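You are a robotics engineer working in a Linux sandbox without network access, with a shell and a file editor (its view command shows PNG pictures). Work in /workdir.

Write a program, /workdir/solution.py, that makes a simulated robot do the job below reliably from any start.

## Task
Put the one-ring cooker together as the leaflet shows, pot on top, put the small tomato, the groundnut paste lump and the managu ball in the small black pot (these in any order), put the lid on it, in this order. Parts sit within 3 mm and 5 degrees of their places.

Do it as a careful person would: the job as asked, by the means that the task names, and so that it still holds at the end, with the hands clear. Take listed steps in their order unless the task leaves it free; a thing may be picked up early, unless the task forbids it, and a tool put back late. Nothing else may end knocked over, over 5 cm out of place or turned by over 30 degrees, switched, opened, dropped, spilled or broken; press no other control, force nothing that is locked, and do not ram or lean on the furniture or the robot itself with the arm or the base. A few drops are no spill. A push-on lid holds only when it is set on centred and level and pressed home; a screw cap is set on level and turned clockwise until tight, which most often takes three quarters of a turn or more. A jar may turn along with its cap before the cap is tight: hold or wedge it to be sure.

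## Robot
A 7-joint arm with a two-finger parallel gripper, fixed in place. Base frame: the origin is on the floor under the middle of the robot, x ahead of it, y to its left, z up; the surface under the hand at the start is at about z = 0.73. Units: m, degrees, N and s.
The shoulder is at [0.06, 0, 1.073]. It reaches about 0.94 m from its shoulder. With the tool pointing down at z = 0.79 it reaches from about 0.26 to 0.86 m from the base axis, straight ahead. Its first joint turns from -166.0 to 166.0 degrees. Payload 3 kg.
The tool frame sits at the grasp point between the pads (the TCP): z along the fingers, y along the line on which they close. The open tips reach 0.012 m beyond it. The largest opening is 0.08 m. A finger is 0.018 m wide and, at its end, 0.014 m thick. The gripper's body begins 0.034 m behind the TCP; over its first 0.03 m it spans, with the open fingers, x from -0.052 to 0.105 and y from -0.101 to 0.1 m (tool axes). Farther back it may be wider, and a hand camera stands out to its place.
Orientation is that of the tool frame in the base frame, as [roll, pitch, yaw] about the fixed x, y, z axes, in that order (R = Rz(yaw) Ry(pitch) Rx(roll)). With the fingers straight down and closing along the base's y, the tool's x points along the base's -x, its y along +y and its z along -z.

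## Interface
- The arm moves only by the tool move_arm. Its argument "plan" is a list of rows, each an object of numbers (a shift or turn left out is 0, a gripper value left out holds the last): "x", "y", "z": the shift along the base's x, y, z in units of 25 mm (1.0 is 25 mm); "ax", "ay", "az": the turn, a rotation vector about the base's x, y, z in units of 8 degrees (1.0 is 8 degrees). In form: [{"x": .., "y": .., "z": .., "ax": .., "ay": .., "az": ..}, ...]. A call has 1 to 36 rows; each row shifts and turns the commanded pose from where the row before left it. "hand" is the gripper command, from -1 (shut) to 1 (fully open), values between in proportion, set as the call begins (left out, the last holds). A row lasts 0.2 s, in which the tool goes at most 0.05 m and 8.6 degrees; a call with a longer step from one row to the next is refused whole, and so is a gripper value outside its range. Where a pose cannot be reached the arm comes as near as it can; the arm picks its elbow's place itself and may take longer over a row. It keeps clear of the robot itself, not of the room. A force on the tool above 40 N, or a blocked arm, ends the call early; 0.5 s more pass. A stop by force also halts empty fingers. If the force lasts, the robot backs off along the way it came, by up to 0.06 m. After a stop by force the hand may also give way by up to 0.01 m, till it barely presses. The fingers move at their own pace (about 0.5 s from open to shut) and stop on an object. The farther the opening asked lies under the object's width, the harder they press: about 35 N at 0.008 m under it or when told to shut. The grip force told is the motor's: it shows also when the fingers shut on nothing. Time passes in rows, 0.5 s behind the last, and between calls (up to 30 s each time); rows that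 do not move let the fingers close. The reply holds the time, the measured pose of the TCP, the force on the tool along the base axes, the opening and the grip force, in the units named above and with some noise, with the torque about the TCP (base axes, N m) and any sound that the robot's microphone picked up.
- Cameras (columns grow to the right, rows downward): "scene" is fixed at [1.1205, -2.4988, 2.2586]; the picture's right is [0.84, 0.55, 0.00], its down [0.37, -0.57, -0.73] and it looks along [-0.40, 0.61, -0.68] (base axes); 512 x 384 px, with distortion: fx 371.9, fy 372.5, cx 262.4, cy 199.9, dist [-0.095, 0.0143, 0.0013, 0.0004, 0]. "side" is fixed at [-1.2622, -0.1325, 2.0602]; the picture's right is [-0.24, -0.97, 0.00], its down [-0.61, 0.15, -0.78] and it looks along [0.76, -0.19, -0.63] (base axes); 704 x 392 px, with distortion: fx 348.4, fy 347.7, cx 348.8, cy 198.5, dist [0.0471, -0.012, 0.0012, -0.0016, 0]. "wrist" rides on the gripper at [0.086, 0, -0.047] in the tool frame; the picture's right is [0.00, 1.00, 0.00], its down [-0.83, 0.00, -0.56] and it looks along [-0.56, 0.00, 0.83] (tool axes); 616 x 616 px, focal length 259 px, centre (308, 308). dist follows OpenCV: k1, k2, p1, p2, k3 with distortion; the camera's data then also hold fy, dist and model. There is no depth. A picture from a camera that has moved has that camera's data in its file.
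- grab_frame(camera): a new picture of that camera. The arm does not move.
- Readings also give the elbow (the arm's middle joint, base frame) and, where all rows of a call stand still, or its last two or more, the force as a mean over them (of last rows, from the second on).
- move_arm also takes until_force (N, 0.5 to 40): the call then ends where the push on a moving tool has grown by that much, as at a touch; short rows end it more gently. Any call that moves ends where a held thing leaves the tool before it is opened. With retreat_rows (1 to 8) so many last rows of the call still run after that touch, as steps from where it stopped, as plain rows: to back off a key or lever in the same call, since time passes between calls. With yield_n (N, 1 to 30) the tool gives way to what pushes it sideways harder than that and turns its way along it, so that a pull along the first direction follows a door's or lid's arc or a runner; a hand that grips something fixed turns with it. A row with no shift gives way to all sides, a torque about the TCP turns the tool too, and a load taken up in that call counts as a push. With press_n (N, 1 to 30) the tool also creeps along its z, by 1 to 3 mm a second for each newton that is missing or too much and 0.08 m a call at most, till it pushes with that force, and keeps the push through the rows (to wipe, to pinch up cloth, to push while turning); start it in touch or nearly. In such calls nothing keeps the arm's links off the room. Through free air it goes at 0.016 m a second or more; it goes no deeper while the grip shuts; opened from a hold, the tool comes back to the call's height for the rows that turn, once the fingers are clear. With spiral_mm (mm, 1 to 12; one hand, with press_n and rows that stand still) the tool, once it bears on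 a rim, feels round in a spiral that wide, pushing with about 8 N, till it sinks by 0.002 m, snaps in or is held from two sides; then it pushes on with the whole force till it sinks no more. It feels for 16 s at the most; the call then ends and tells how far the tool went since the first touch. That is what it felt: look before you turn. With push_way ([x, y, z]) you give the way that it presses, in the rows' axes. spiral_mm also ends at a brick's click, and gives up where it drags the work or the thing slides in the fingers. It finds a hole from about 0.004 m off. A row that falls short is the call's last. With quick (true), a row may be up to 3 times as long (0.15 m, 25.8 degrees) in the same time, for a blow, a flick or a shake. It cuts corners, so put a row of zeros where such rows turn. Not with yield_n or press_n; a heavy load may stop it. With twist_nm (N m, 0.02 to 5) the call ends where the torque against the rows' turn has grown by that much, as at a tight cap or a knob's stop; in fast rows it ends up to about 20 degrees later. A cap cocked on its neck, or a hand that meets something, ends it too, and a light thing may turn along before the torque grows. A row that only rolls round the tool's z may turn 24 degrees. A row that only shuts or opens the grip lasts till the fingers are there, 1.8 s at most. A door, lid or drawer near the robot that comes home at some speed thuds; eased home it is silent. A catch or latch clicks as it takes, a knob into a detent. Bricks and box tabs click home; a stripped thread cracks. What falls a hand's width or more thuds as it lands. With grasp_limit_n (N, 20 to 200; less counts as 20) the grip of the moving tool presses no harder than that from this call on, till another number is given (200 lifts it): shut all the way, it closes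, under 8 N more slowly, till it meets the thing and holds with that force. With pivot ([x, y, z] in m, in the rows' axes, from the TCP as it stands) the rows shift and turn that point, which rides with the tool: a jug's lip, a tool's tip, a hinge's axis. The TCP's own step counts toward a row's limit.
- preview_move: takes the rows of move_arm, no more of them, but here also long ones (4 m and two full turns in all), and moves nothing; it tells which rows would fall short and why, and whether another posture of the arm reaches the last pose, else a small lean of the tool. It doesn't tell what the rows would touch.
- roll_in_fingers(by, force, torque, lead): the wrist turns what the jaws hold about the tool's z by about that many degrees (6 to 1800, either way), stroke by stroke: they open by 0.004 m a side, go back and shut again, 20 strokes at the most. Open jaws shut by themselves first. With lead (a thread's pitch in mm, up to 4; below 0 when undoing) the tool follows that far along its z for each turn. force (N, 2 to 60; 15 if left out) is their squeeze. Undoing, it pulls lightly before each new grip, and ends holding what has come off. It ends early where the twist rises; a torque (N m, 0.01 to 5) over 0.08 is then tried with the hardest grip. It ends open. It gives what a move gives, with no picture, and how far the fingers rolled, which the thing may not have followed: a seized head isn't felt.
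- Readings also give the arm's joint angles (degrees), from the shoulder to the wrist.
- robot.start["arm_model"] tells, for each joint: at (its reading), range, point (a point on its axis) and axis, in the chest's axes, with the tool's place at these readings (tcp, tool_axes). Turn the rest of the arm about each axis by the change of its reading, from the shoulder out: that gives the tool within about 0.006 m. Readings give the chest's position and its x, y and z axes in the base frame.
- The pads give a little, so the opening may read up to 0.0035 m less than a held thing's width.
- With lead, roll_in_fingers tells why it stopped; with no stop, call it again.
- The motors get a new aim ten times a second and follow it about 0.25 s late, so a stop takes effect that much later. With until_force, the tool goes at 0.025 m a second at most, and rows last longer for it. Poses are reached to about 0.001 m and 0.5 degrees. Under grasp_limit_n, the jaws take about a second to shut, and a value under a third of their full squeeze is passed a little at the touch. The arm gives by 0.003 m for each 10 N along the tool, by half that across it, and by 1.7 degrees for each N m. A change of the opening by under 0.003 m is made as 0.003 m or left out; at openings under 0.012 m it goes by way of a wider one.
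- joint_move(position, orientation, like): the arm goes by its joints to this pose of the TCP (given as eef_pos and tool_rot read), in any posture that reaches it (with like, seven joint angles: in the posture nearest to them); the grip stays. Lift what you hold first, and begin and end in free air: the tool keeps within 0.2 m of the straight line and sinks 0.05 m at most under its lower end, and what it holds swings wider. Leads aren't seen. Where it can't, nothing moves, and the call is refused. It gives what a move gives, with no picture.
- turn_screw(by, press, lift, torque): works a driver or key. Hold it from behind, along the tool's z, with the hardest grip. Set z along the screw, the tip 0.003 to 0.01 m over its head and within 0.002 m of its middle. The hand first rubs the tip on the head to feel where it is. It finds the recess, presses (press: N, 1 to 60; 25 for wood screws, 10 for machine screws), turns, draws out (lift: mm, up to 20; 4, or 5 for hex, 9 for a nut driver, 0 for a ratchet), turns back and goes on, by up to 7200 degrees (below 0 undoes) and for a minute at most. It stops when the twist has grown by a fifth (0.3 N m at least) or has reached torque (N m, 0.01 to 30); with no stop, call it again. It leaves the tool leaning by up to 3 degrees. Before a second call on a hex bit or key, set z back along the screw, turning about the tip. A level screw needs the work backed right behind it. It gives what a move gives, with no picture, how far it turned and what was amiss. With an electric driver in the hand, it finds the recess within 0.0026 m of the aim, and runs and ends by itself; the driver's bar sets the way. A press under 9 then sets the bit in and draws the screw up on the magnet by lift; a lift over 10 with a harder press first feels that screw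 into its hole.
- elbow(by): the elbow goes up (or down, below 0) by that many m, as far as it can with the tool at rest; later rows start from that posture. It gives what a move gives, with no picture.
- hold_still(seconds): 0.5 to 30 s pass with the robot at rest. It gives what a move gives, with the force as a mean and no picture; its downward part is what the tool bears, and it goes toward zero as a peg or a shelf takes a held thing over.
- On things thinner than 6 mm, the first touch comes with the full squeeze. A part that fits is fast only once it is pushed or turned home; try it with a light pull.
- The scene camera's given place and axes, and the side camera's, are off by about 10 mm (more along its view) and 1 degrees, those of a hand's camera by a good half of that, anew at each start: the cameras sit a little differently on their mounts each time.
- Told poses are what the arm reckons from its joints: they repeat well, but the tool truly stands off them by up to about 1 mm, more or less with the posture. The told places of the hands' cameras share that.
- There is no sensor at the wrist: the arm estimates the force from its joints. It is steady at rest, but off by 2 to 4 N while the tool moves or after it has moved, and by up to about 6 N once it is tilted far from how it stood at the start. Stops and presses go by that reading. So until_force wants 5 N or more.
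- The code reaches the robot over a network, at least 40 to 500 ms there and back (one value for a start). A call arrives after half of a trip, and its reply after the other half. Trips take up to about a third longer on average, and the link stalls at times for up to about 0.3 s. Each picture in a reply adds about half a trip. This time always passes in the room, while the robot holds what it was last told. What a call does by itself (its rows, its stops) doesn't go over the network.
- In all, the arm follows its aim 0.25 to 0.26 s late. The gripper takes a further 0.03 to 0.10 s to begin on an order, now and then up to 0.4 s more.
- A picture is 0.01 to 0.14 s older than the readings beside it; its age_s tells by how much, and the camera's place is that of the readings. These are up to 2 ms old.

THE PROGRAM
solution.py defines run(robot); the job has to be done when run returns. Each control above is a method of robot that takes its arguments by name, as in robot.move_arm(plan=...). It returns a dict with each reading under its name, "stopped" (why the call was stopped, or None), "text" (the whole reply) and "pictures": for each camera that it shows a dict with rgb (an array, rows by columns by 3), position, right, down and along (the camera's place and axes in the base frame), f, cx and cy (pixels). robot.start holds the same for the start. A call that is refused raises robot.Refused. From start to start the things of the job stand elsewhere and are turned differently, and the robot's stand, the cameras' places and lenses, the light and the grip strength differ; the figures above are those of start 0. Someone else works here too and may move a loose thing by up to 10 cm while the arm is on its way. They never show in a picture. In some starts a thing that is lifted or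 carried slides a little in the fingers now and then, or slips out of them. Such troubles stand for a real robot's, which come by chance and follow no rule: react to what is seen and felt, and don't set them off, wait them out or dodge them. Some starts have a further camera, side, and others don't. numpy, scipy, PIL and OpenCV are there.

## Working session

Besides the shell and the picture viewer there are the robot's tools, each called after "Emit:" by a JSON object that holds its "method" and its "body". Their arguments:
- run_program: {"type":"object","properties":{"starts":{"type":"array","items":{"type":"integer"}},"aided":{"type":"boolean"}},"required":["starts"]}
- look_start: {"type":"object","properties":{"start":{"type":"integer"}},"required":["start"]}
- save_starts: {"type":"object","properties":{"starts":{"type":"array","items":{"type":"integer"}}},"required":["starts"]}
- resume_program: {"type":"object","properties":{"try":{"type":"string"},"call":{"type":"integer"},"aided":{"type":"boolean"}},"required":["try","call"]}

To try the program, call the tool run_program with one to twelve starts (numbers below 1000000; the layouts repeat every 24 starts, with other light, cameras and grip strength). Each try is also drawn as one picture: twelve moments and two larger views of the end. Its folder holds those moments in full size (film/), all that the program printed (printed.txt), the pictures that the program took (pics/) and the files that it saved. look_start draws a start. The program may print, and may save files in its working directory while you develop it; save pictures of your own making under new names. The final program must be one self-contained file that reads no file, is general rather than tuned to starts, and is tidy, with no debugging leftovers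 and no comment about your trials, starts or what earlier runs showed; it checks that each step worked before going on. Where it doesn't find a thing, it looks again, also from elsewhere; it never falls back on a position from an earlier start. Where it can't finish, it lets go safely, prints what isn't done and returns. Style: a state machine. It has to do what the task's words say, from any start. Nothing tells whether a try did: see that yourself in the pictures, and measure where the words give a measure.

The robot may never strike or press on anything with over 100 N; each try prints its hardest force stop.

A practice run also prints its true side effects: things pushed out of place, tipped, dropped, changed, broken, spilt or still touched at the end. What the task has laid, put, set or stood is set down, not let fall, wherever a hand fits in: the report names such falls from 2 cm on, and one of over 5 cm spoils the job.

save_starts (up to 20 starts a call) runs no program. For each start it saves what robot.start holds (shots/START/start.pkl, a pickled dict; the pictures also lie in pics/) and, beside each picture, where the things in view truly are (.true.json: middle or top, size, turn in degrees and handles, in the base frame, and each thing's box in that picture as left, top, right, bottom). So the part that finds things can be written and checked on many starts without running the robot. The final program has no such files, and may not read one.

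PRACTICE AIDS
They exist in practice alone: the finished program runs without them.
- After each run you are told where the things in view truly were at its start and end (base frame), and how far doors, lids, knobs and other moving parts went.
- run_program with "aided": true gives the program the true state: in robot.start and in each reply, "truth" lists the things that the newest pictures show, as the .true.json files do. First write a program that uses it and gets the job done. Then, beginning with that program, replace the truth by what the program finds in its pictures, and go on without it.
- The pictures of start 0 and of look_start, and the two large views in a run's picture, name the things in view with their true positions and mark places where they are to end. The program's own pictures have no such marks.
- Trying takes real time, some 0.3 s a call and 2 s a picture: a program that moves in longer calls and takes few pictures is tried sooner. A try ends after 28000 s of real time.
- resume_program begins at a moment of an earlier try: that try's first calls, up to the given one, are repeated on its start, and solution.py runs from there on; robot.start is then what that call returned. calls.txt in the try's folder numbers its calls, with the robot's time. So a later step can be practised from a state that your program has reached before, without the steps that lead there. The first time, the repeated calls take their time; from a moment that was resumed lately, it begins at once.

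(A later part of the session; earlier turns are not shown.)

```bash
cd /workdir; cat src/d_plan.py src/e_arm.py
```

```text
# ------------------------------------------------------------------ room for the hand

class Clutter:
    """Whatever else stands on the table: the space that no picture has shown to be empty."""

    def __init__(self, centre):
        self.sheet = Sheet(centre, 0.7, 0.007)
        self.levels = TABLE + np.arange(0, 0.32, 0.012)
        self.filled = np.ones((self.sheet.size, self.sheet.size, len(self.levels)), bool)
        self.seen = np.zeros(self.filled.shape[:2], bool)

    def carve(self, view, poses):
        """Empties what lies in front of the bare table or above a known thing in this picture."""
        floor = np.where(view.paints['table'] + view.paints['leaf'] > 0.4, 0, np.inf).astype(np.float32)
        for kind, pose in sorted(poses.items(), key=lambda item: item[1].p[2] + item[0].height):
            for corners in (pose(solid) for solid in kind.solids):
                pixels = view.project(corners)
                if pixels.min() > -1e4:
                    hull, top = cv2.convexHull(np.int32(pixels)), corners[:, 2].max()
                    cv2.fillConvexPoly(floor, hull, top)
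                    cv2.polylines(floor, [hull], True, top, 7)
        floor = cv2.dilate(np.where(view.clear > 0, floor, np.inf).astype(np.float32), np.ones((7, 7)))
        i, j, k = np.nonzero(self.filled)
        u, v = np.rint(view.project(np.c_[self.sheet.xy[i, j], self.levels[k]])).astype(int).T
        shown = (u >= 0) & (u < floor.shape[1]) & (v >= 0) & (v < floor.shape[0])
        i, j, k, u, v = (a[shown] for a in (i, j, k, u, v))
        self.filled[i, j, k] = self.levels[k] < floor[v, u]
        self.seen |= sample(view.clear, self.sheet.pixels(view, TABLE)) > 0.99

    def forget(self, poses):
        """Takes the known things, and the blind corners beside them, out of the clutter."""
        for kind, pose in poses.items():
            patch = np.zeros(self.filled.shape[:2], np.uint8)
            cv2.fillConvexPoly(patch, cv2.convexHull(self.sheet.index(pose(kind.points))[:, ::-1].astype(np.int32)), 1)
            near = cv2.distanceTransform(1 - patch, cv2.DIST_L2, 3) * self.sheet.cell < (0.05 if kind in FOODS else 0.025)
            self.filled &= ~(near[..., None] & (self.levels < pose.p[2] + kind.height + 0.04))

    def lean_leaflet(self, cooker):
        """Empties the space over the leaflet, which leans back behind the cooker."""
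        x, y = ((self.sheet.xy - cooker.p[:2]) @ cooker.R[:2, :2]).transpose(2, 0, 1)
        foot = x[self.filled[..., 0] & (x > 0.11) & (abs(y) < 0.18)].min(initial=0.2)
        face = TABLE + 0.02 + LEAFLET_SLOPE * (x - foot)
        self.filled &= ~(((x >= foot) & (abs(y) < 0.28))[..., None] & (self.levels > face[..., None]))

    def heights(self):
        """The top of the clutter that stands on the table, for each cell."""
        table = np.zeros(self.seen.shape, np.uint8)
        bare = cv2.erode(np.uint8(~self.filled[..., 0]), np.ones((3, 3)))
        _, patches, stats, _ = cv2.connectedComponentsWithStats(bare)
        largest = patches == 1 + stats[1:, cv2.CC_STAT_AREA].argmax()
        cv2.fillConvexPoly(table, cv2.convexHull(cv2.findNonZero(np.uint8(largest))), 1)
        inside = cv2.erode(table & self.seen, np.ones((13, 13)))
        stack = np.cumprod(self.filled, axis=2).sum(2) * inside
        return np.where(stack > 0, self.levels[stack.astype(int) - 1] + 0.006, 0)


def lattice(xs, ys, z, pitch=0.01):
    return np.array(list(product(*(np.linspace(a, b, int((b - a) / pitch) + 2) for a, b in (xs, ys)), [z])))


HAND_BODY = np.vstack([lattice((-0.022, 0.022), (-0.101, 0.101), -0.034),
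                       lattice((0.022, 0.105), (-0.045, 0.045), -0.034),
                       *[lattice((x, x), (-0.101, 0.101), z) for x, z in ((0.034, -0.045), (-0.034, -0.045))],
                       *[lattice((x, x), (-0.101, 0.101), z) for x in (-0.034, 0.034) for z in (-0.075, -0.1)],
                       lattice((-0.052, -0.052), (-0.06, 0.06), -0.055), lattice((0.11, 0.11), (-0.045, 0.045), -0.08),
                       lathe((0.055, -0.11), (0.06, -0.14), (0.06, -0.17), count=16)])
ARM_BALL = lathe((0.018, -0.059), (0.044, -0.044), (0.062, 0), count=10)
FULL_STRETCH = 0.714


def finger_points(opening):
    one = np.vstack([lattice((-0.009, 0.009), (opening / 2, opening / 2 + thick), z, 0.005)
                     for thick, z in ((0.013, 0.012), (0.016, -0.005), (0.022, -0.02), (0.028, -0.034))])
    return np.vstack([one, one * [1, -1, 1]])


def flange_of(tool):
    return tool.p - 0.207 * tool.R[:, 2]


def wrist_of(tool, forearm):
    """The point in which the wrist's axes cross, for a direction of the forearm."""
    return flange_of(tool) - 0.088 * across(forearm, tool.R[:, 2])


def stretch(tool):
    """How near to the shoulder the wrist can be."""
    return np.linalg.norm(wrist_of(tool, flange_of(tool) - SHOULDER) - SHOULDER)


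def posture(tool, lean):
    """The wrist and the forearm's direction, with the elbow leaning by an angle to the right of the top."""
    forearm = flange_of(tool) - SHOULDER
    for _ in range(3):
        wrist = wrist_of(tool, forearm)
        span = np.linalg.norm(wrist - SHOULDER)
        line = (wrist - SHOULDER) / span
        bend = np.arccos(min(1, (span ** 2 + 0.393 ** 2 - 0.327 ** 2) / (2 * span * 0.393))) + 0.212
        forearm = np.cos(bend) * line - np.sin(bend) * turn(lean * line) @ across(UP, line)
    return wrist, forearm


def swivel(tool, elbow):
    """The angle by which the elbow leans to the right of the top of its circle."""
    lean = 0
    for _ in range(3):
        line = posture(tool, lean)[0] - SHOULDER
        top, out = across(UP, line), across(elbow - SHOULDER, line)
        lean = np.degrees(np.arctan2(np.cross(top, out) @ line / np.linalg.norm(line), top @ out))
    return lean


def spin_and_lean(tool):
    """The tool's spin, counted within the last joint's range, and its lean in its own axes."""
    swing = Rotation.align_vectors([tool.R[:, 2]], [-UP])[0].as_matrix()
    middle = azimuth(tool.p) + 45
    spin = middle + wrap(Pose(tool.p, swing.T @ tool.R @ FINGERS_DOWN).yaw - middle)
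    return spin, Rotation.from_matrix(hand_pose(tool.p, spin).R.T @ tool.R).as_rotvec(degrees=True)


def course(tool):
    """A pose as azimuth, radius, height, spin, pitch and roll: what changes evenly on a move."""
    spin, (roll, pitch, _) = spin_and_lean(tool)
    return np.array([azimuth(tool.p), gap(tool.p, SHOULDER), tool.p[2], spin, pitch, roll])


def between(start, end, shares):
    """Poses on the way from one to another, on an arc round the shoulder and drawn in where out of reach."""
    a, b, path = course(start), course(end), []
    for share in shares:
        heading, radius, z, *angles = a + share * (b - a)
        excess = stretch(hand_pose(polar(heading, radius, z), *angles)) - FULL_STRETCH - 0.003
        path.append(hand_pose(polar(heading, radius - 1.1 * max(0, excess), z), *angles))
    return path


def arm_points(tool, leans=(0,)):
    """Points on the underside of the hand's body, the wrist and the forearm, which bulges to the left."""
    middles = [flange_of(tool)]
    for lean in leans:
        wrist, forearm = posture(tool, lean)
        left = np.cross(across(forearm, tool.R[:, 2]), tool.R[:, 2])
        middles += [wrist + aside * left - back * forearm
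                    for aside, back in ((0, 0), (0.045, 0), (0.09, 0), (0.06, 0.1), (0.02, 0.2))]
    return np.vstack([tool(HAND_BODY), *(middle + ARM_BALL for middle in middles)])


class Terrain:
    """The height of everything on the table, swollen by a few margins."""
    MARGINS = (0.003, 0.006, 0.012, 0.021)

    def __init__(self, clutter, poses):
        self.sheet = Sheet(clutter.sheet.xy.mean((0, 1)), 0.7, 0.003)
        height = np.float32(clutter.heights()[tuple(clutter.sheet.index(self.sheet.xy).transpose(2, 0, 1))])
        for kind, pose in poses.items():
            for corners in (pose(solid) for solid in kind.solids):
                layer = np.zeros_like(height)
                cv2.fillConvexPoly(layer, cv2.convexHull(self.sheet.index(corners)[:, ::-1].astype(np.int32)),
                                   corners[:, 2].max())
                if kind is POT:
                    layer[np.linalg.norm(self.sheet.xy - pose.p[:2], axis=2) < POT_MOUTH] = pose.p[2] + POT_FLOOR
                if kind in FOODS:
                    out = np.linalg.norm(self.sheet.xy - pose.p[:2], axis=2) / kind.radius
                    layer -= kind.height / 2 * (1 - np.sqrt(1 - np.minimum(out, 1) ** 2))
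                np.maximum(height, layer, out=height)
        sizes = [2 * round(margin / self.sheet.cell) + 1 for margin in self.MARGINS]
        self.swollen = np.array([cv2.dilate(height, cv2.getStructuringElement(cv2.MORPH_ELLIPSE, (size, size))) + margin
                                 for size, margin in zip(sizes, self.MARGINS)])

    def shortfall(self, points):
        """How far the points would have to rise to keep each margin."""
        i, j = self.sheet.index(points).T
        return (self.swollen[:, i, j] - points[:, 2]).max(1)

    def cost(self, tool, opening):
        """How awkward a pose of the hand is; infinite where it is out of reach or touches something."""
        reach = max(stretch(tool), stretch(tool.raised(0.08)))
        twist = abs(wrap(Pose(tool.p, tool.R @ FINGERS_DOWN).yaw - azimuth(tool.p) - 45))
        if reach > FULL_STRETCH or twist > 158:
            return np.inf
        body, tips = self.shortfall(arm_points(tool)) > 0, self.shortfall(tool(finger_points(opening))) > 0
        if body[0] or tips[0] or tool(HAND_BODY)[:, 2].min() < TABLE + 0.012:
            return np.inf
        return body @ (0, 3, 1.5, 0.7) + tips @ (0, 2, 1, 0.4) + max(0, reach - 0.695) * 60 + max(0, twist - 125) * 0.05


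# ------------------------------------------------------------------ ways to hold the things

@dataclass
class Grasp:
    """The hand's pose in a thing's frame.

    Once lifted, the thing sags by an angle about the tool's x; with `drag` it is only drawn that way over the table.
    """
    hand: Pose
    opening: float
    cost: float
    sag: float = 0
    drag: np.ndarray = None

    @property
    def grip(self):
        pivot = Pose(np.array([0, 0, -0.022]))
        return pivot @ Pose(np.zeros(3), turn([self.sag, 0, 0])) @ pivot.inverse() @ self.hand.inverse()


def pinches(contact, lowest, opening, spins, pitches, rolls=(0,)):
    """Grasps with the pads' lower middle on a point of the thing and their tips above `lowest`."""
    for spin, pitch, roll in product(spins, pitches, rolls):
        hand = hand_pose(contact, spin, pitch, roll) @ Pose(np.array([0, 0, -0.005]))
        hand = hand.raised(max(0, lowest - hand(finger_points(opening))[:, 2].min()))
        yield Grasp(hand, opening, 0.025 * abs(pitch) + 0.5 * abs(roll))


def ways_to_hold():
    spins, pitches = range(0, 360, 10), (-15, -8, 0, 8, 15, 22, 29, 36, 43)
    ways = {CROWN: [*pinches((0, 0, 0.0125), 0.007, 0.074, spins, pitches, (-3, 0, 3))],
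            CAP: [*pinches((0, 0, 0.0105), 0.005, 0.072, spins, pitches, (-3, 0, 3))],
            LID: [*pinches((0, 0, 0.030), 0.0225, 0.052, spins, pitches)], SUPPORT: [], POT: []}
    for kind in FOODS:
        ways[kind] = [*pinches((0, 0, 0.0175), 0.004, 2 * kind.radius + 0.014, spins, pitches[:7])]
    for side in range(0, 360, 90):
        ways[SUPPORT] += pinches(0.046 * unit(side) + 0.036 * UP, 0, 0.026, (side, side + 180), pitches[1:7])
    for side, camera in product([*range(40, 141, 10), *range(220, 321, 10)], (90, -90)):
        hand = hand_pose(POT_RIM * unit(side) + (POT_HEIGHT - 0.018) * UP, side + camera)
        ways[POT].append(Grasp(hand, 0.03, 0.015 * abs(wrap(side - camera / 90 * 50, 180)), 5.1 * np.sign(camera)))
    return ways


def presses(kind):
    """Poses of the shut hand, in a round thing's frame, with the fingertips on the middle of its top."""
    for spin, pitch, roll in product(range(0, 360, 12), range(-15, 56, 10), (-14, -7, 0, 7, 14)):
        hand = hand_pose((0, 0, 0), spin, pitch, roll)
        tips = hand(finger_points(0))
        lowest = tips[tips[:, 2] < tips[:, 2].min() + 0.002].mean(0)
        if kind is CROWN:  # its top is a hollow, which the tips hook into
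            lowest = np.r_[hand([0, 0, 0.012])[:2], tips[:, 2].min() + 0.007]
        yield Grasp(hand.moved(kind.height * UP - lowest), 0, 0.02 * abs(pitch) + 0.1 * abs(roll))


@dataclass
class Seat:
    """Where a part belongs: centred on its parents, so high above the first one's foot and so turned against it."""
    parents: tuple
    height: float
    yaw: float = 0
    period: float = 0


SEATS = {CROWN: Seat((COOKER,), 0.062, 0, 15), CAP: Seat((CROWN,), 0.014), SUPPORT: Seat((COOKER,), DECK, 0, 90),
         POT: Seat((COOKER, SUPPORT), 0.104, 90, 180), LID: Seat((POT,), 0.072)}
HELD_WIDTH = {CROWN: 0.057, CAP: 0.0545, SUPPORT: 0.0055, POT: 0.005, LID: 0.031}
FOOD_HOLD = {TOMATO: (0.049, 1.0), MANAGU: (0.0538, 1.0), PASTE: (0.0498, 0.55)}  # widest opening, squeeze


def seat(kind, poses, yaw):
    """The pose in which a part belongs that is nearest to the given yaw."""
    place = SEATS[kind]
    base, middle = poses[place.parents[0]], np.mean([poses[parent].p for parent in place.parents], axis=0)
    if place.period:
        yaw += wrap(base.yaw + place.yaw - yaw, place.period)
    return level([*middle[:2], base.p[2] + place.height], yaw)


def release_opening(kind):
    return 2 * kind.radius + 0.006 if kind in FOODS else HELD_WIDTH[kind] + 0.015


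def landings(kind, hand, poses, terrain):
    """Poses of the hand in which the thing it holds is at its place: [(cost, pose)]."""
    opening = release_opening(kind)
    if kind not in FOODS:
        tools = [seat(kind, poses, yaw) @ hand for yaw in range(0, 360, SEATS[kind].period or 15)]
        return [(terrain.cost(tool, opening), tool) for tool in tools]
    pot, found = poses[POT], []
    others = [poses[other].p for other in FOODS if other is not kind and other in poses and in_pot(poses[other], pot)]
    for radius, side, lift in product((0.02, 0.031, 0.035), range(0, 360, 10), (0, 0.014)):
        point = pot.p + radius * unit(side) + (POT_HEIGHT - 0.0305 + lift) * UP
        gaps = np.array([gap(point, other) for other in others])
        crowding = 1000 * np.maximum(0, 0.053 - gaps).sum() + 400 * abs(gaps - 0.056).sum() + 400 * (0.035 - radius)
        for spin in range(side, side + 360, 180 if radius > 0.03 else 90):
            tool = hand_pose(point, spin)
            found.append((crowding + 800 * lift + terrain.cost(tool, opening), tool))
    return found


def looking_at(point, distance, spin, pitch=0.0):
    """The pose of the hand that shows a point in the middle of the picture."""
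    aim = hand_pose(point, spin, pitch)
    return aim @ Pose(-CAMERA - distance * np.array([-0.562, 0, 0.827]))


# ------------------------------------------------------------------ the arm

class Arm:
    """Moves the robot between poses and keeps its last readings."""

    def __init__(self, robot):
        self.robot, self.bias, self.misfits = robot, np.zeros(3), []
        self.note(robot.start)
        camera = camera_pose(robot.start['pictures']['wrist'])
        self.mount = Pose(CAMERA, self.tool.R.T @ camera.R)
        self.align(camera)

    def note(self, reply):
        self.told = Pose(np.array(reply['eef_pos']), Rotation.from_euler('xyz', reply['tool_rot'], degrees=True).as_matrix())
        self.tool, self.elbow = Pose(self.told.p + self.bias, self.told.R), np.array(reply['elbow'])
        self.opening, self.squeeze = reply['opening'], reply['finger_force']
        self.stopped = bool(reply['stopped']) or 'leant on' in reply['text']

    def align(self, camera):
        """Fits the camera's place on the hand and the bias of the arm's readings to how the two have disagreed."""
        self.misfits.append(np.c_[self.told.R, np.eye(3, 2), camera.p - self.told(CAMERA)])
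        rows, misfit = np.hsplit(np.vstack(self.misfits), [5])
        offsets = np.linalg.solve(rows.T @ rows + 0.03 * np.eye(5), rows.T @ misfit)[:, 0]
        self.mount.p, self.bias = CAMERA + offsets[:3], np.r_[offsets[3:], 0]

    def follow(self, path, **options):
        """Runs through the poses, one to a row, and comes to rest. False if it was stopped."""
        rows = []
        for before, after in zip([self.tool, *path], path):
            rotation = Rotation.from_matrix(after.R @ before.R.T).as_rotvec(degrees=True)
            values = [*(after.p - before.p) / 0.025, *rotation / 8]
            rows.append(dict(zip(('x', 'y', 'z', 'ax', 'ay', 'az'), map(float, values))))
        rows += [{}, {}]
        for first in range(0, len(rows), 36):
            self.note(self.robot.move_arm(plan=rows[first:first + 36], **options))
            if self.stopped:
                return False
        return True

    def go(self, *targets, pace=0.04, **options):
        """Goes through the targets, at most `pace` metres to a row. True if it arrived."""
        path = []
        for start, end in zip([self.tool, *targets], targets):
            a, b = course(start), course(end)
            length = np.linalg.norm((b - a)[:3] * [np.radians(max(a[1], b[1])), 1, 1])
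            turning = abs(b[3] - a[3]) + np.linalg.norm((b - a)[4:])
            steps = np.ones(int(max(length / pace, turning / 7.5)) + 1)
            if len(steps) > 1 and pace > 0.005:
                steps = np.r_[0.5, steps[1:], 0.5]
            path += between(start, end, np.cumsum(steps) / steps.sum())
        return self.follow(path, **options) and self.near(targets[-1], 0.004, 2.5)

    def near(self, target, distance, angle):
        return np.linalg.norm(self.tool.p - target.p) < distance and self.tool.angle_to(target) < angle

    def settle(self, target):
        """Takes out what is left of the way to a pose; the joints stick, so whole corrections overshoot."""
        for _ in range(4):
            if self.near(target, 0.0007, 0.6):
                break
            if not self.follow(between(self.tool, target, [0.7])):
                return False
        return self.near(target, 0.002, 1.5)

    def raise_elbow(self):
        """Brings the elbow back to the top of its circle, for which the moves are planned."""
        if abs(swivel(self.tool, self.elbow)) > 12:
            self.note(self.robot.elbow(by=0.2))

    def set_opening(self, width):
        self.note(self.robot.move_arm(plan=[{}] * 3, hand=grip_command(width)))

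    def steady_squeeze(self):
        """The grip force as a mean of several readings."""
        return np.mean([self.squeeze, *(self.robot.hold_still(seconds=0.5)['finger_force'] for _ in range(3))])

    def picture(self, lens):
        picture = self.robot.grab_frame(camera='wrist')['pictures']['wrist']
        if not lens.calibrated:
            self.align(camera_pose(picture))
        self.tool = camera_pose(picture) @ self.mount.inverse()
        return View(picture, self.tool, self.opening, lens)


def grip_command(width):
    return float(np.clip(width / 0.04 - 1, -1, 1))
```

```bash
cd /workdir; cat -n src/f_job.py | sed -n 1,290p
```

```text
     1	
     2	# ------------------------------------------------------------------ the job
     3	
     4	class State(Enum):
     5	    FIND_COOKER = auto()
     6	    SURVEY = auto()
     7	    CHOOSE = auto()
     8	    SEARCH = auto()
     9	    APPROACH = auto()
    10	    NUDGE = auto()
    11	    GRASP = auto()
    12	    CARRY = auto()
    13	    LINE_UP = auto()
    14	    SET_DOWN = auto()
    15	    VERIFY = auto()
    16	    RECOVER = auto()
    17	    LOSS = auto()
    18	    FINISH = auto()
    19	    END = auto()
    20	
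    21	
    22	HIGH = TABLE + 0.39
    23	HOVER = 0.05
    24	BARE = ('table', 'leaf')
    25	TIGHT = 5.0
    26	JAW_STEP = 0.00094
    27	VISITS = {State.FIND_COOKER: 2, State.SEARCH: 8, State.APPROACH: 16, State.NUDGE: 4, State.CARRY: 12, State.VERIFY: 5}
    28	
    29	
    30	class Job:
    31	    """The state machine. Each state is a method of the same name that returns the next state."""
    32	
    33	    def __init__(self, robot):
    34	        self.arm, self.lens = Arm(robot), Lens()
    35	        self.ways = ways_to_hold()
    36	        self.poses, self.clutter = {}, None
    37	        self.done, self.visits = [], Counter()
    38	        self.kind = None    # the thing being worked on
    39	        self.way = None     # how it is to be held
    40	        self.grip = None    # its pose in the tool frame while it is held
    41	        self.origin = None  # the hand's pose where it was taken
    42	        self.goal = None    # the hand's pose where it is to be let go
    43	        self.failed = []    # poses of the hand that the arm did not get to
    44	
    45	    def run(self):
    46	        state = State.FIND_COOKER
    47	        while state is not State.END:
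    48	            self.visits[state, self.kind] += 1
    49	            if self.visits[state, self.kind] > VISITS.get(state, np.inf):
    50	                state = State.FINISH
    51	            try:
    52	                state = getattr(self, state.name.lower())()
    53	            except self.arm.robot.Refused as refusal:
    54	                print(f'Refused: {refusal}')
    55	                state = State.END if state is State.FINISH else State.FINISH
    56	        missing = [kind.name for kind in JOB if kind not in self.done]
    57	        print('Not in place: ' + ', '.join(missing) if missing else 'The cooker is built, the pot is filled and covered.')
    58	
    59	    # -------------------------------------------------------------- states
    60	
    61	    def find_cooker(self):
    62	        self.arm.go(self.arm.tool.raised(max(0, HIGH - self.arm.tool.p[2])), hand=1.0)
    63	        views = []
    64	        for heading in (np.clip(azimuth(self.arm.tool.p), -60, 60), 0, -45, -80, 45, 80):
    65	            if not self.arm.go(hand_pose(polar(heading, 0.45, HIGH), heading)):
    66	                break
    67	            views.append(self.arm.picture(self.lens))
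    68	            self.lens.table = table_colour(views)
    69	            if self.lens.table is None:
    70	                continue
    71	            for likeness, pose in spot(views[-1:], COOKER, polar(heading, 0.6, TABLE), 0.5, TABLE, BARE):
    72	                facing_away = level(pose.p, azimuth(pose.p) + wrap(pose.yaw - azimuth(pose.p), 90))
    73	                poses = fit(views[-1:], {COOKER: facing_away}, {COOKER: Leeway((0.02, 0.02, 0.01), (1e-3, 1e-3, 5))}, 0.015)
    74	                if likeness > 0.25 and agreement(views[-1:], COOKER, poses)[0] > 0.75:
    75	                    self.poses = {COOKER: level([*poses[COOKER].p[:2], TABLE], poses[COOKER].yaw)}
    76	                    return State.SURVEY
    77	        return State.FIND_COOKER
    78	
    79	    def survey(self):
    80	        """Looks over the table, calibrates the camera on the cooker and finds everything else."""
    81	        views = self.overview()
    82	        cooker = self.poses[COOKER].p
    83	        for spin in (100, -80):
    84	            if self.arm.go(looking_at(cooker + DECK * UP, 0.25, azimuth(cooker) + spin)):
    85	                views.append(self.arm.picture(self.lens))
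    86	        if len(views) < 5:
    87	            return State.FINISH
    88	        self.lens.table = table_colour(views)
    89	        self.poses = fit(views, self.poses, {COOKER: resting(COOKER)}, 0.015, calibrate=True)
    90	        if agreement(views, COOKER, self.poses)[0] < 0.7:
    91	            self.lens.mount = Pose(np.zeros(3))
    92	            return State.FIND_COOKER
    93	        self.lens.calibrated = True
    94	        for view in views:
    95	            view.mask_hand()
    96	        for kind in JOB:
    97	            self.locate(views[:6], kind, self.workplace(), 0.55, anywhere=False)
    98	        rigid = {kind: resting(kind) for kind in self.poses if kind not in FOODS}
    99	        self.poses = fit(views, self.poses, rigid, 0.002, calibrate=True)
   100	        self.clutter = Clutter(self.workplace())
   101	        for view in views:
   102	            self.clutter.carve(view, self.poses)
   103	        self.clutter.forget(self.poses)
   104	        self.clutter.lean_leaflet(self.poses[COOKER])
   105	        return State.CHOOSE
   106	
   107	    def choose(self):
   108	        self.kind, self.failed = next((kind for kind in JOB if kind not in self.done), None), []
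   109	        if self.kind is None:
   110	            return State.FINISH
   111	        return State.APPROACH if self.kind in self.poses else State.SEARCH
   112	
   113	    def search(self):
   114	        """Looks for the thing round the place where it was last, then all over the table."""
   115	        last = self.poses.pop(self.kind, None)
   116	        if last is not None:
   117	            ground = np.array([*last.p[:2], TABLE + 0.03])
   118	            if self.locate(self.look_round(ground, 0.33, 3), self.kind, ground, 0.25):
   119	                return State.APPROACH
   120	        self.arm.go(self.arm.tool.raised(max(0, HIGH - self.arm.tool.p[2])))
   121	        if self.locate(self.overview(), self.kind, self.workplace(), 0.6):
   122	            return State.APPROACH
   123	        return State.SEARCH
   124	
   125	    def approach(self):
   126	        """Comes down over the thing in two steps, and looks each time whether it is still there."""
   127	        if self.kind in FOODS and in_pot(self.poses[self.kind], self.poses[POT]):
   128	            return State.VERIFY
   129	        self.way = self.plan()
   130	        if self.way is None:
   131	            return State.SEARCH
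   132	        for height in (0.10, 0.04):
   133	            before = self.poses[self.kind]
   134	            above = (before @ self.way.hand).raised(height)
   135	            if not self.travel(above, hand=grip_command(self.way.opening)):
   136	                self.failed.append(above)
   137	                return State.RECOVER
   138	            if not self.track([self.look()], self.kind):
   139	                return State.SEARCH
   140	            if gap(before.p, self.poses[self.kind].p) > 0.005 or before.angle_to(self.poses[self.kind]) > 6:
   141	                return State.APPROACH
   142	        if not self.has_room(self.poses[self.kind] @ self.way.hand):
   143	            self.failed.append(above)
   144	            return State.APPROACH
   145	        return State.GRASP if self.way.drag is None else State.NUDGE
   146	
   147	    def nudge(self):
   148	        """Draws a thing out of a tight corner with the shut fingertips on its top."""
   149	        pose = self.poses[self.kind]
   150	        hand = pose @ self.way.hand
   151	        if not self.touch_down(hand, 0.01):
   152	            self.failed.append(hand)
   153	            return State.RECOVER
   154	        start, press = self.arm.tool, {'press_n': 7, 'push_way': [0, 0, -1]}
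   155	        if self.arm.follow([start] * 2, **press):
   156	            self.arm.go(self.arm.tool.moved(self.way.drag), pace=0.003, until_force=20, **press)
   157	        self.poses[self.kind] = pose.moved((self.arm.tool.p - start.p) * [1, 1, 0])
   158	        self.arm.go(self.arm.tool.raised(0.05), pace=0.015)
   159	        return State.APPROACH
   160	
   161	    def grasp(self):
   162	        hand = self.poses[self.kind] @ self.way.hand
   163	        if not (self.take_gently(hand) if self.kind in FOODS else self.take_firmly(hand)):
   164	            self.failed.append(hand)
   165	            self.arm.set_opening(self.way.opening)
   166	            return State.RECOVER
   167	        self.grip, self.origin = self.way.grip, hand
   168	        return State.CARRY
   169	
   170	    def carry(self):
   171	        if not self.arm.go(self.arm.tool.raised(0.02), pace=0.005):
   172	            return State.RECOVER
   173	        cost, landing = self.best_landing(self.grip.inverse(), self.terrain(self.kind), self.arm.tool)
   174	        if cost == np.inf:
   175	            return State.FINISH
   176	        if not (self.travel(landing.raised(HOVER), pace=0.025) and self.has_room(landing)):
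   177	            self.failed.append(landing)
   178	            return State.RECOVER
   179	        return State.LINE_UP
   180	
   181	    def line_up(self):
   182	        """Measures the held thing and its place by sight, until the one is over the other."""
   183	        kind = self.kind
   184	        for _ in range(3):
   185	            view = self.look()
   186	            if not self.still_held(view):
   187	                return State.LOSS
   188	            if kind in FOODS:
   189	                self.measure([view], (COOKER, POT))
   190	                self.goal = self.best_landing(self.grip.inverse(), self.terrain(kind), self.arm.tool)[1]
   191	            else:
   192	                self.measure([view], SEATS[kind].parents)
   193	                self.goal = seat(kind, self.poses, (view.tool @ self.grip).yaw) @ self.grip.inverse()
   194	            if self.goal and self.arm.near(self.goal.raised(HOVER), 0.005, 2):
   195	                break
   196	            if not (self.goal and self.travel(self.goal.raised(HOVER), pace=0.01)):
   197	                return State.RECOVER
   198	        return State.SET_DOWN
   199	
   200	    def set_down(self):
   201	        """Lowers the held thing until it is in its place, and lets go."""
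   202	        if not (self.lower_food() if self.kind in FOODS else self.lower_part()):
   203	            return State.RECOVER
   204	        self.poses[self.kind], self.grip = self.arm.tool @ self.grip, None
   205	        self.arm.set_opening(max(self.arm.opening + 0.007, release_opening(self.kind)))
   206	        self.arm.go(self.arm.tool.raised(0.03), pace=0.005)
   207	        self.arm.go(self.arm.tool.raised(0.06))
   208	        return State.VERIFY
   209	
   210	    def verify(self):
   211	        """Measures where the thing has come to rest; what is not in its place is taken again."""
   212	        kind = self.kind
   213	        if kind in FOODS:
   214	            views = self.look_round(self.poses[POT].p + 0.03 * UP, 0.26, 1, pitches=(30, 22))
   215	            self.measure(views, (COOKER, POT))
   216	            for each in [other for other in FOODS if other in self.done] + [kind]:
   217	                inside = self.locate(views, each, self.poses[POT].p, 0.06) and in_pot(self.poses[each], self.poses[POT])
   218	            if not inside:
   219	                return State.SEARCH
   220	            if not self.seated(POT, 0.0028):
   221	                self.done.remove(POT)
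   222	        else:
   223	            views = self.look_round(self.poses[kind].p + kind.height / 2 * UP, 0.13 + kind.radius, 2)
   224	            self.measure(views, SEATS[kind].parents)
   225	            self.poses[kind] = level([*self.poses[kind].p[:2], seat(kind, self.poses, 0).p[2]], self.poses[kind].yaw)
   226	            if not self.track(views, kind):
   227	                return State.SEARCH
   228	            if not self.seated(kind, 0.0018 if self.visits[State.VERIFY, kind] < 3 else 0.0027):
   229	                return State.APPROACH
   230	        self.done.append(kind)
   231	        return State.CHOOSE
   232	
   233	    def recover(self):
   234	        """After a move that failed: backs off, and finds out whether the thing is still in the hand."""
   235	        self.arm.go(self.arm.tool.raised(0.04), pace=0.015)
   236	        if self.grip is None:
   237	            return State.APPROACH
   238	        if not self.still_held(self.look()):
   239	            return State.LOSS
   240	        if self.visits[State.SET_DOWN, self.kind]:
   241	            self.track(self.look_round(self.poses[COOKER].p + DECK * UP, 0.33, 2, pitches=(0,)), COOKER)
   242	        return State.CARRY
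   243	
   244	    def loss(self):
   245	        """The thing has slipped out of the hand, and is sought from there."""
   246	        self.grip, self.failed = None, []
   247	        self.arm.set_opening(0.08)
   248	        return State.SEARCH
   249	
   250	    def finish(self):
   251	        """Puts back what is still held and takes the hand clear."""
   252	        if self.grip is not None:
   253	            if self.travel(self.origin.raised(0.02), pace=0.025):
   254	                self.arm.go(self.origin.raised(-0.002), pace=0.001, until_force=5)
   255	            else:
   256	                self.arm.go(self.arm.tool.raised(TABLE - self.arm.tool.p[2]), pace=0.002, until_force=5)
   257	            self.grip = None
   258	            self.arm.set_opening(release_opening(self.kind))
   259	        self.arm.go(self.arm.tool.raised(max(0, HIGH - 0.07 - self.arm.tool.p[2])))
   260	        heading = azimuth(self.arm.tool.p)
   261	        self.arm.go(hand_pose(polar(heading, 0.45, HIGH), heading + 45))
   262	        return State.END
   263	
   264	    # -------------------------------------------------------------- looking
   265	
   266	    def workplace(self):
   267	        return self.poses[COOKER]([-0.1, 0, 0])
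   268	
   269	    def overview(self):
   270	        """Pictures of the table from the robot's side and from above its far part."""
   271	        heading, radius = azimuth(self.poses[COOKER].p), gap(self.poses[COOKER].p, SHOULDER)
   272	        near = [hand_pose(polar(heading + off, 0.45, HIGH), heading + off) for off in (-33, 0, 33)]
   273	        far = [hand_pose(polar(heading + off, min(radius + 0.04, 0.82), HIGH - 0.06), heading + off + 180, 30)
   274	               for off in (23, 0, -23)]
   275	        return [self.arm.picture(self.lens) for pose in near + far if self.arm.go(pose)]
   276	
   277	    def look(self):
   278	        """Takes a picture, and notes from it what is free and whether anything has been moved."""
   279	        view = self.arm.picture(self.lens)
   280	        if self.grip is not None:
   281	            self.poses[self.kind] = self.arm.tool @ self.grip
   282	        for kind in [kind for kind in self.poses if kind is not self.kind and kind not in self.done]:
   283	            share, tried = agreement([view], kind, self.poses)
   284	            if tried > 50 and share < 0.2:
   285	                self.locate([view], kind, self.poses[kind].p, 0.13, anywhere=False)
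   286	        self.clutter.carve(view, self.poses)
   287	        return view
   288	
   289	    def look_round(self, point, distance, count, pitches=(0, 15, 30)):
   290	        """Pictures of a point from so many different sides."""
```

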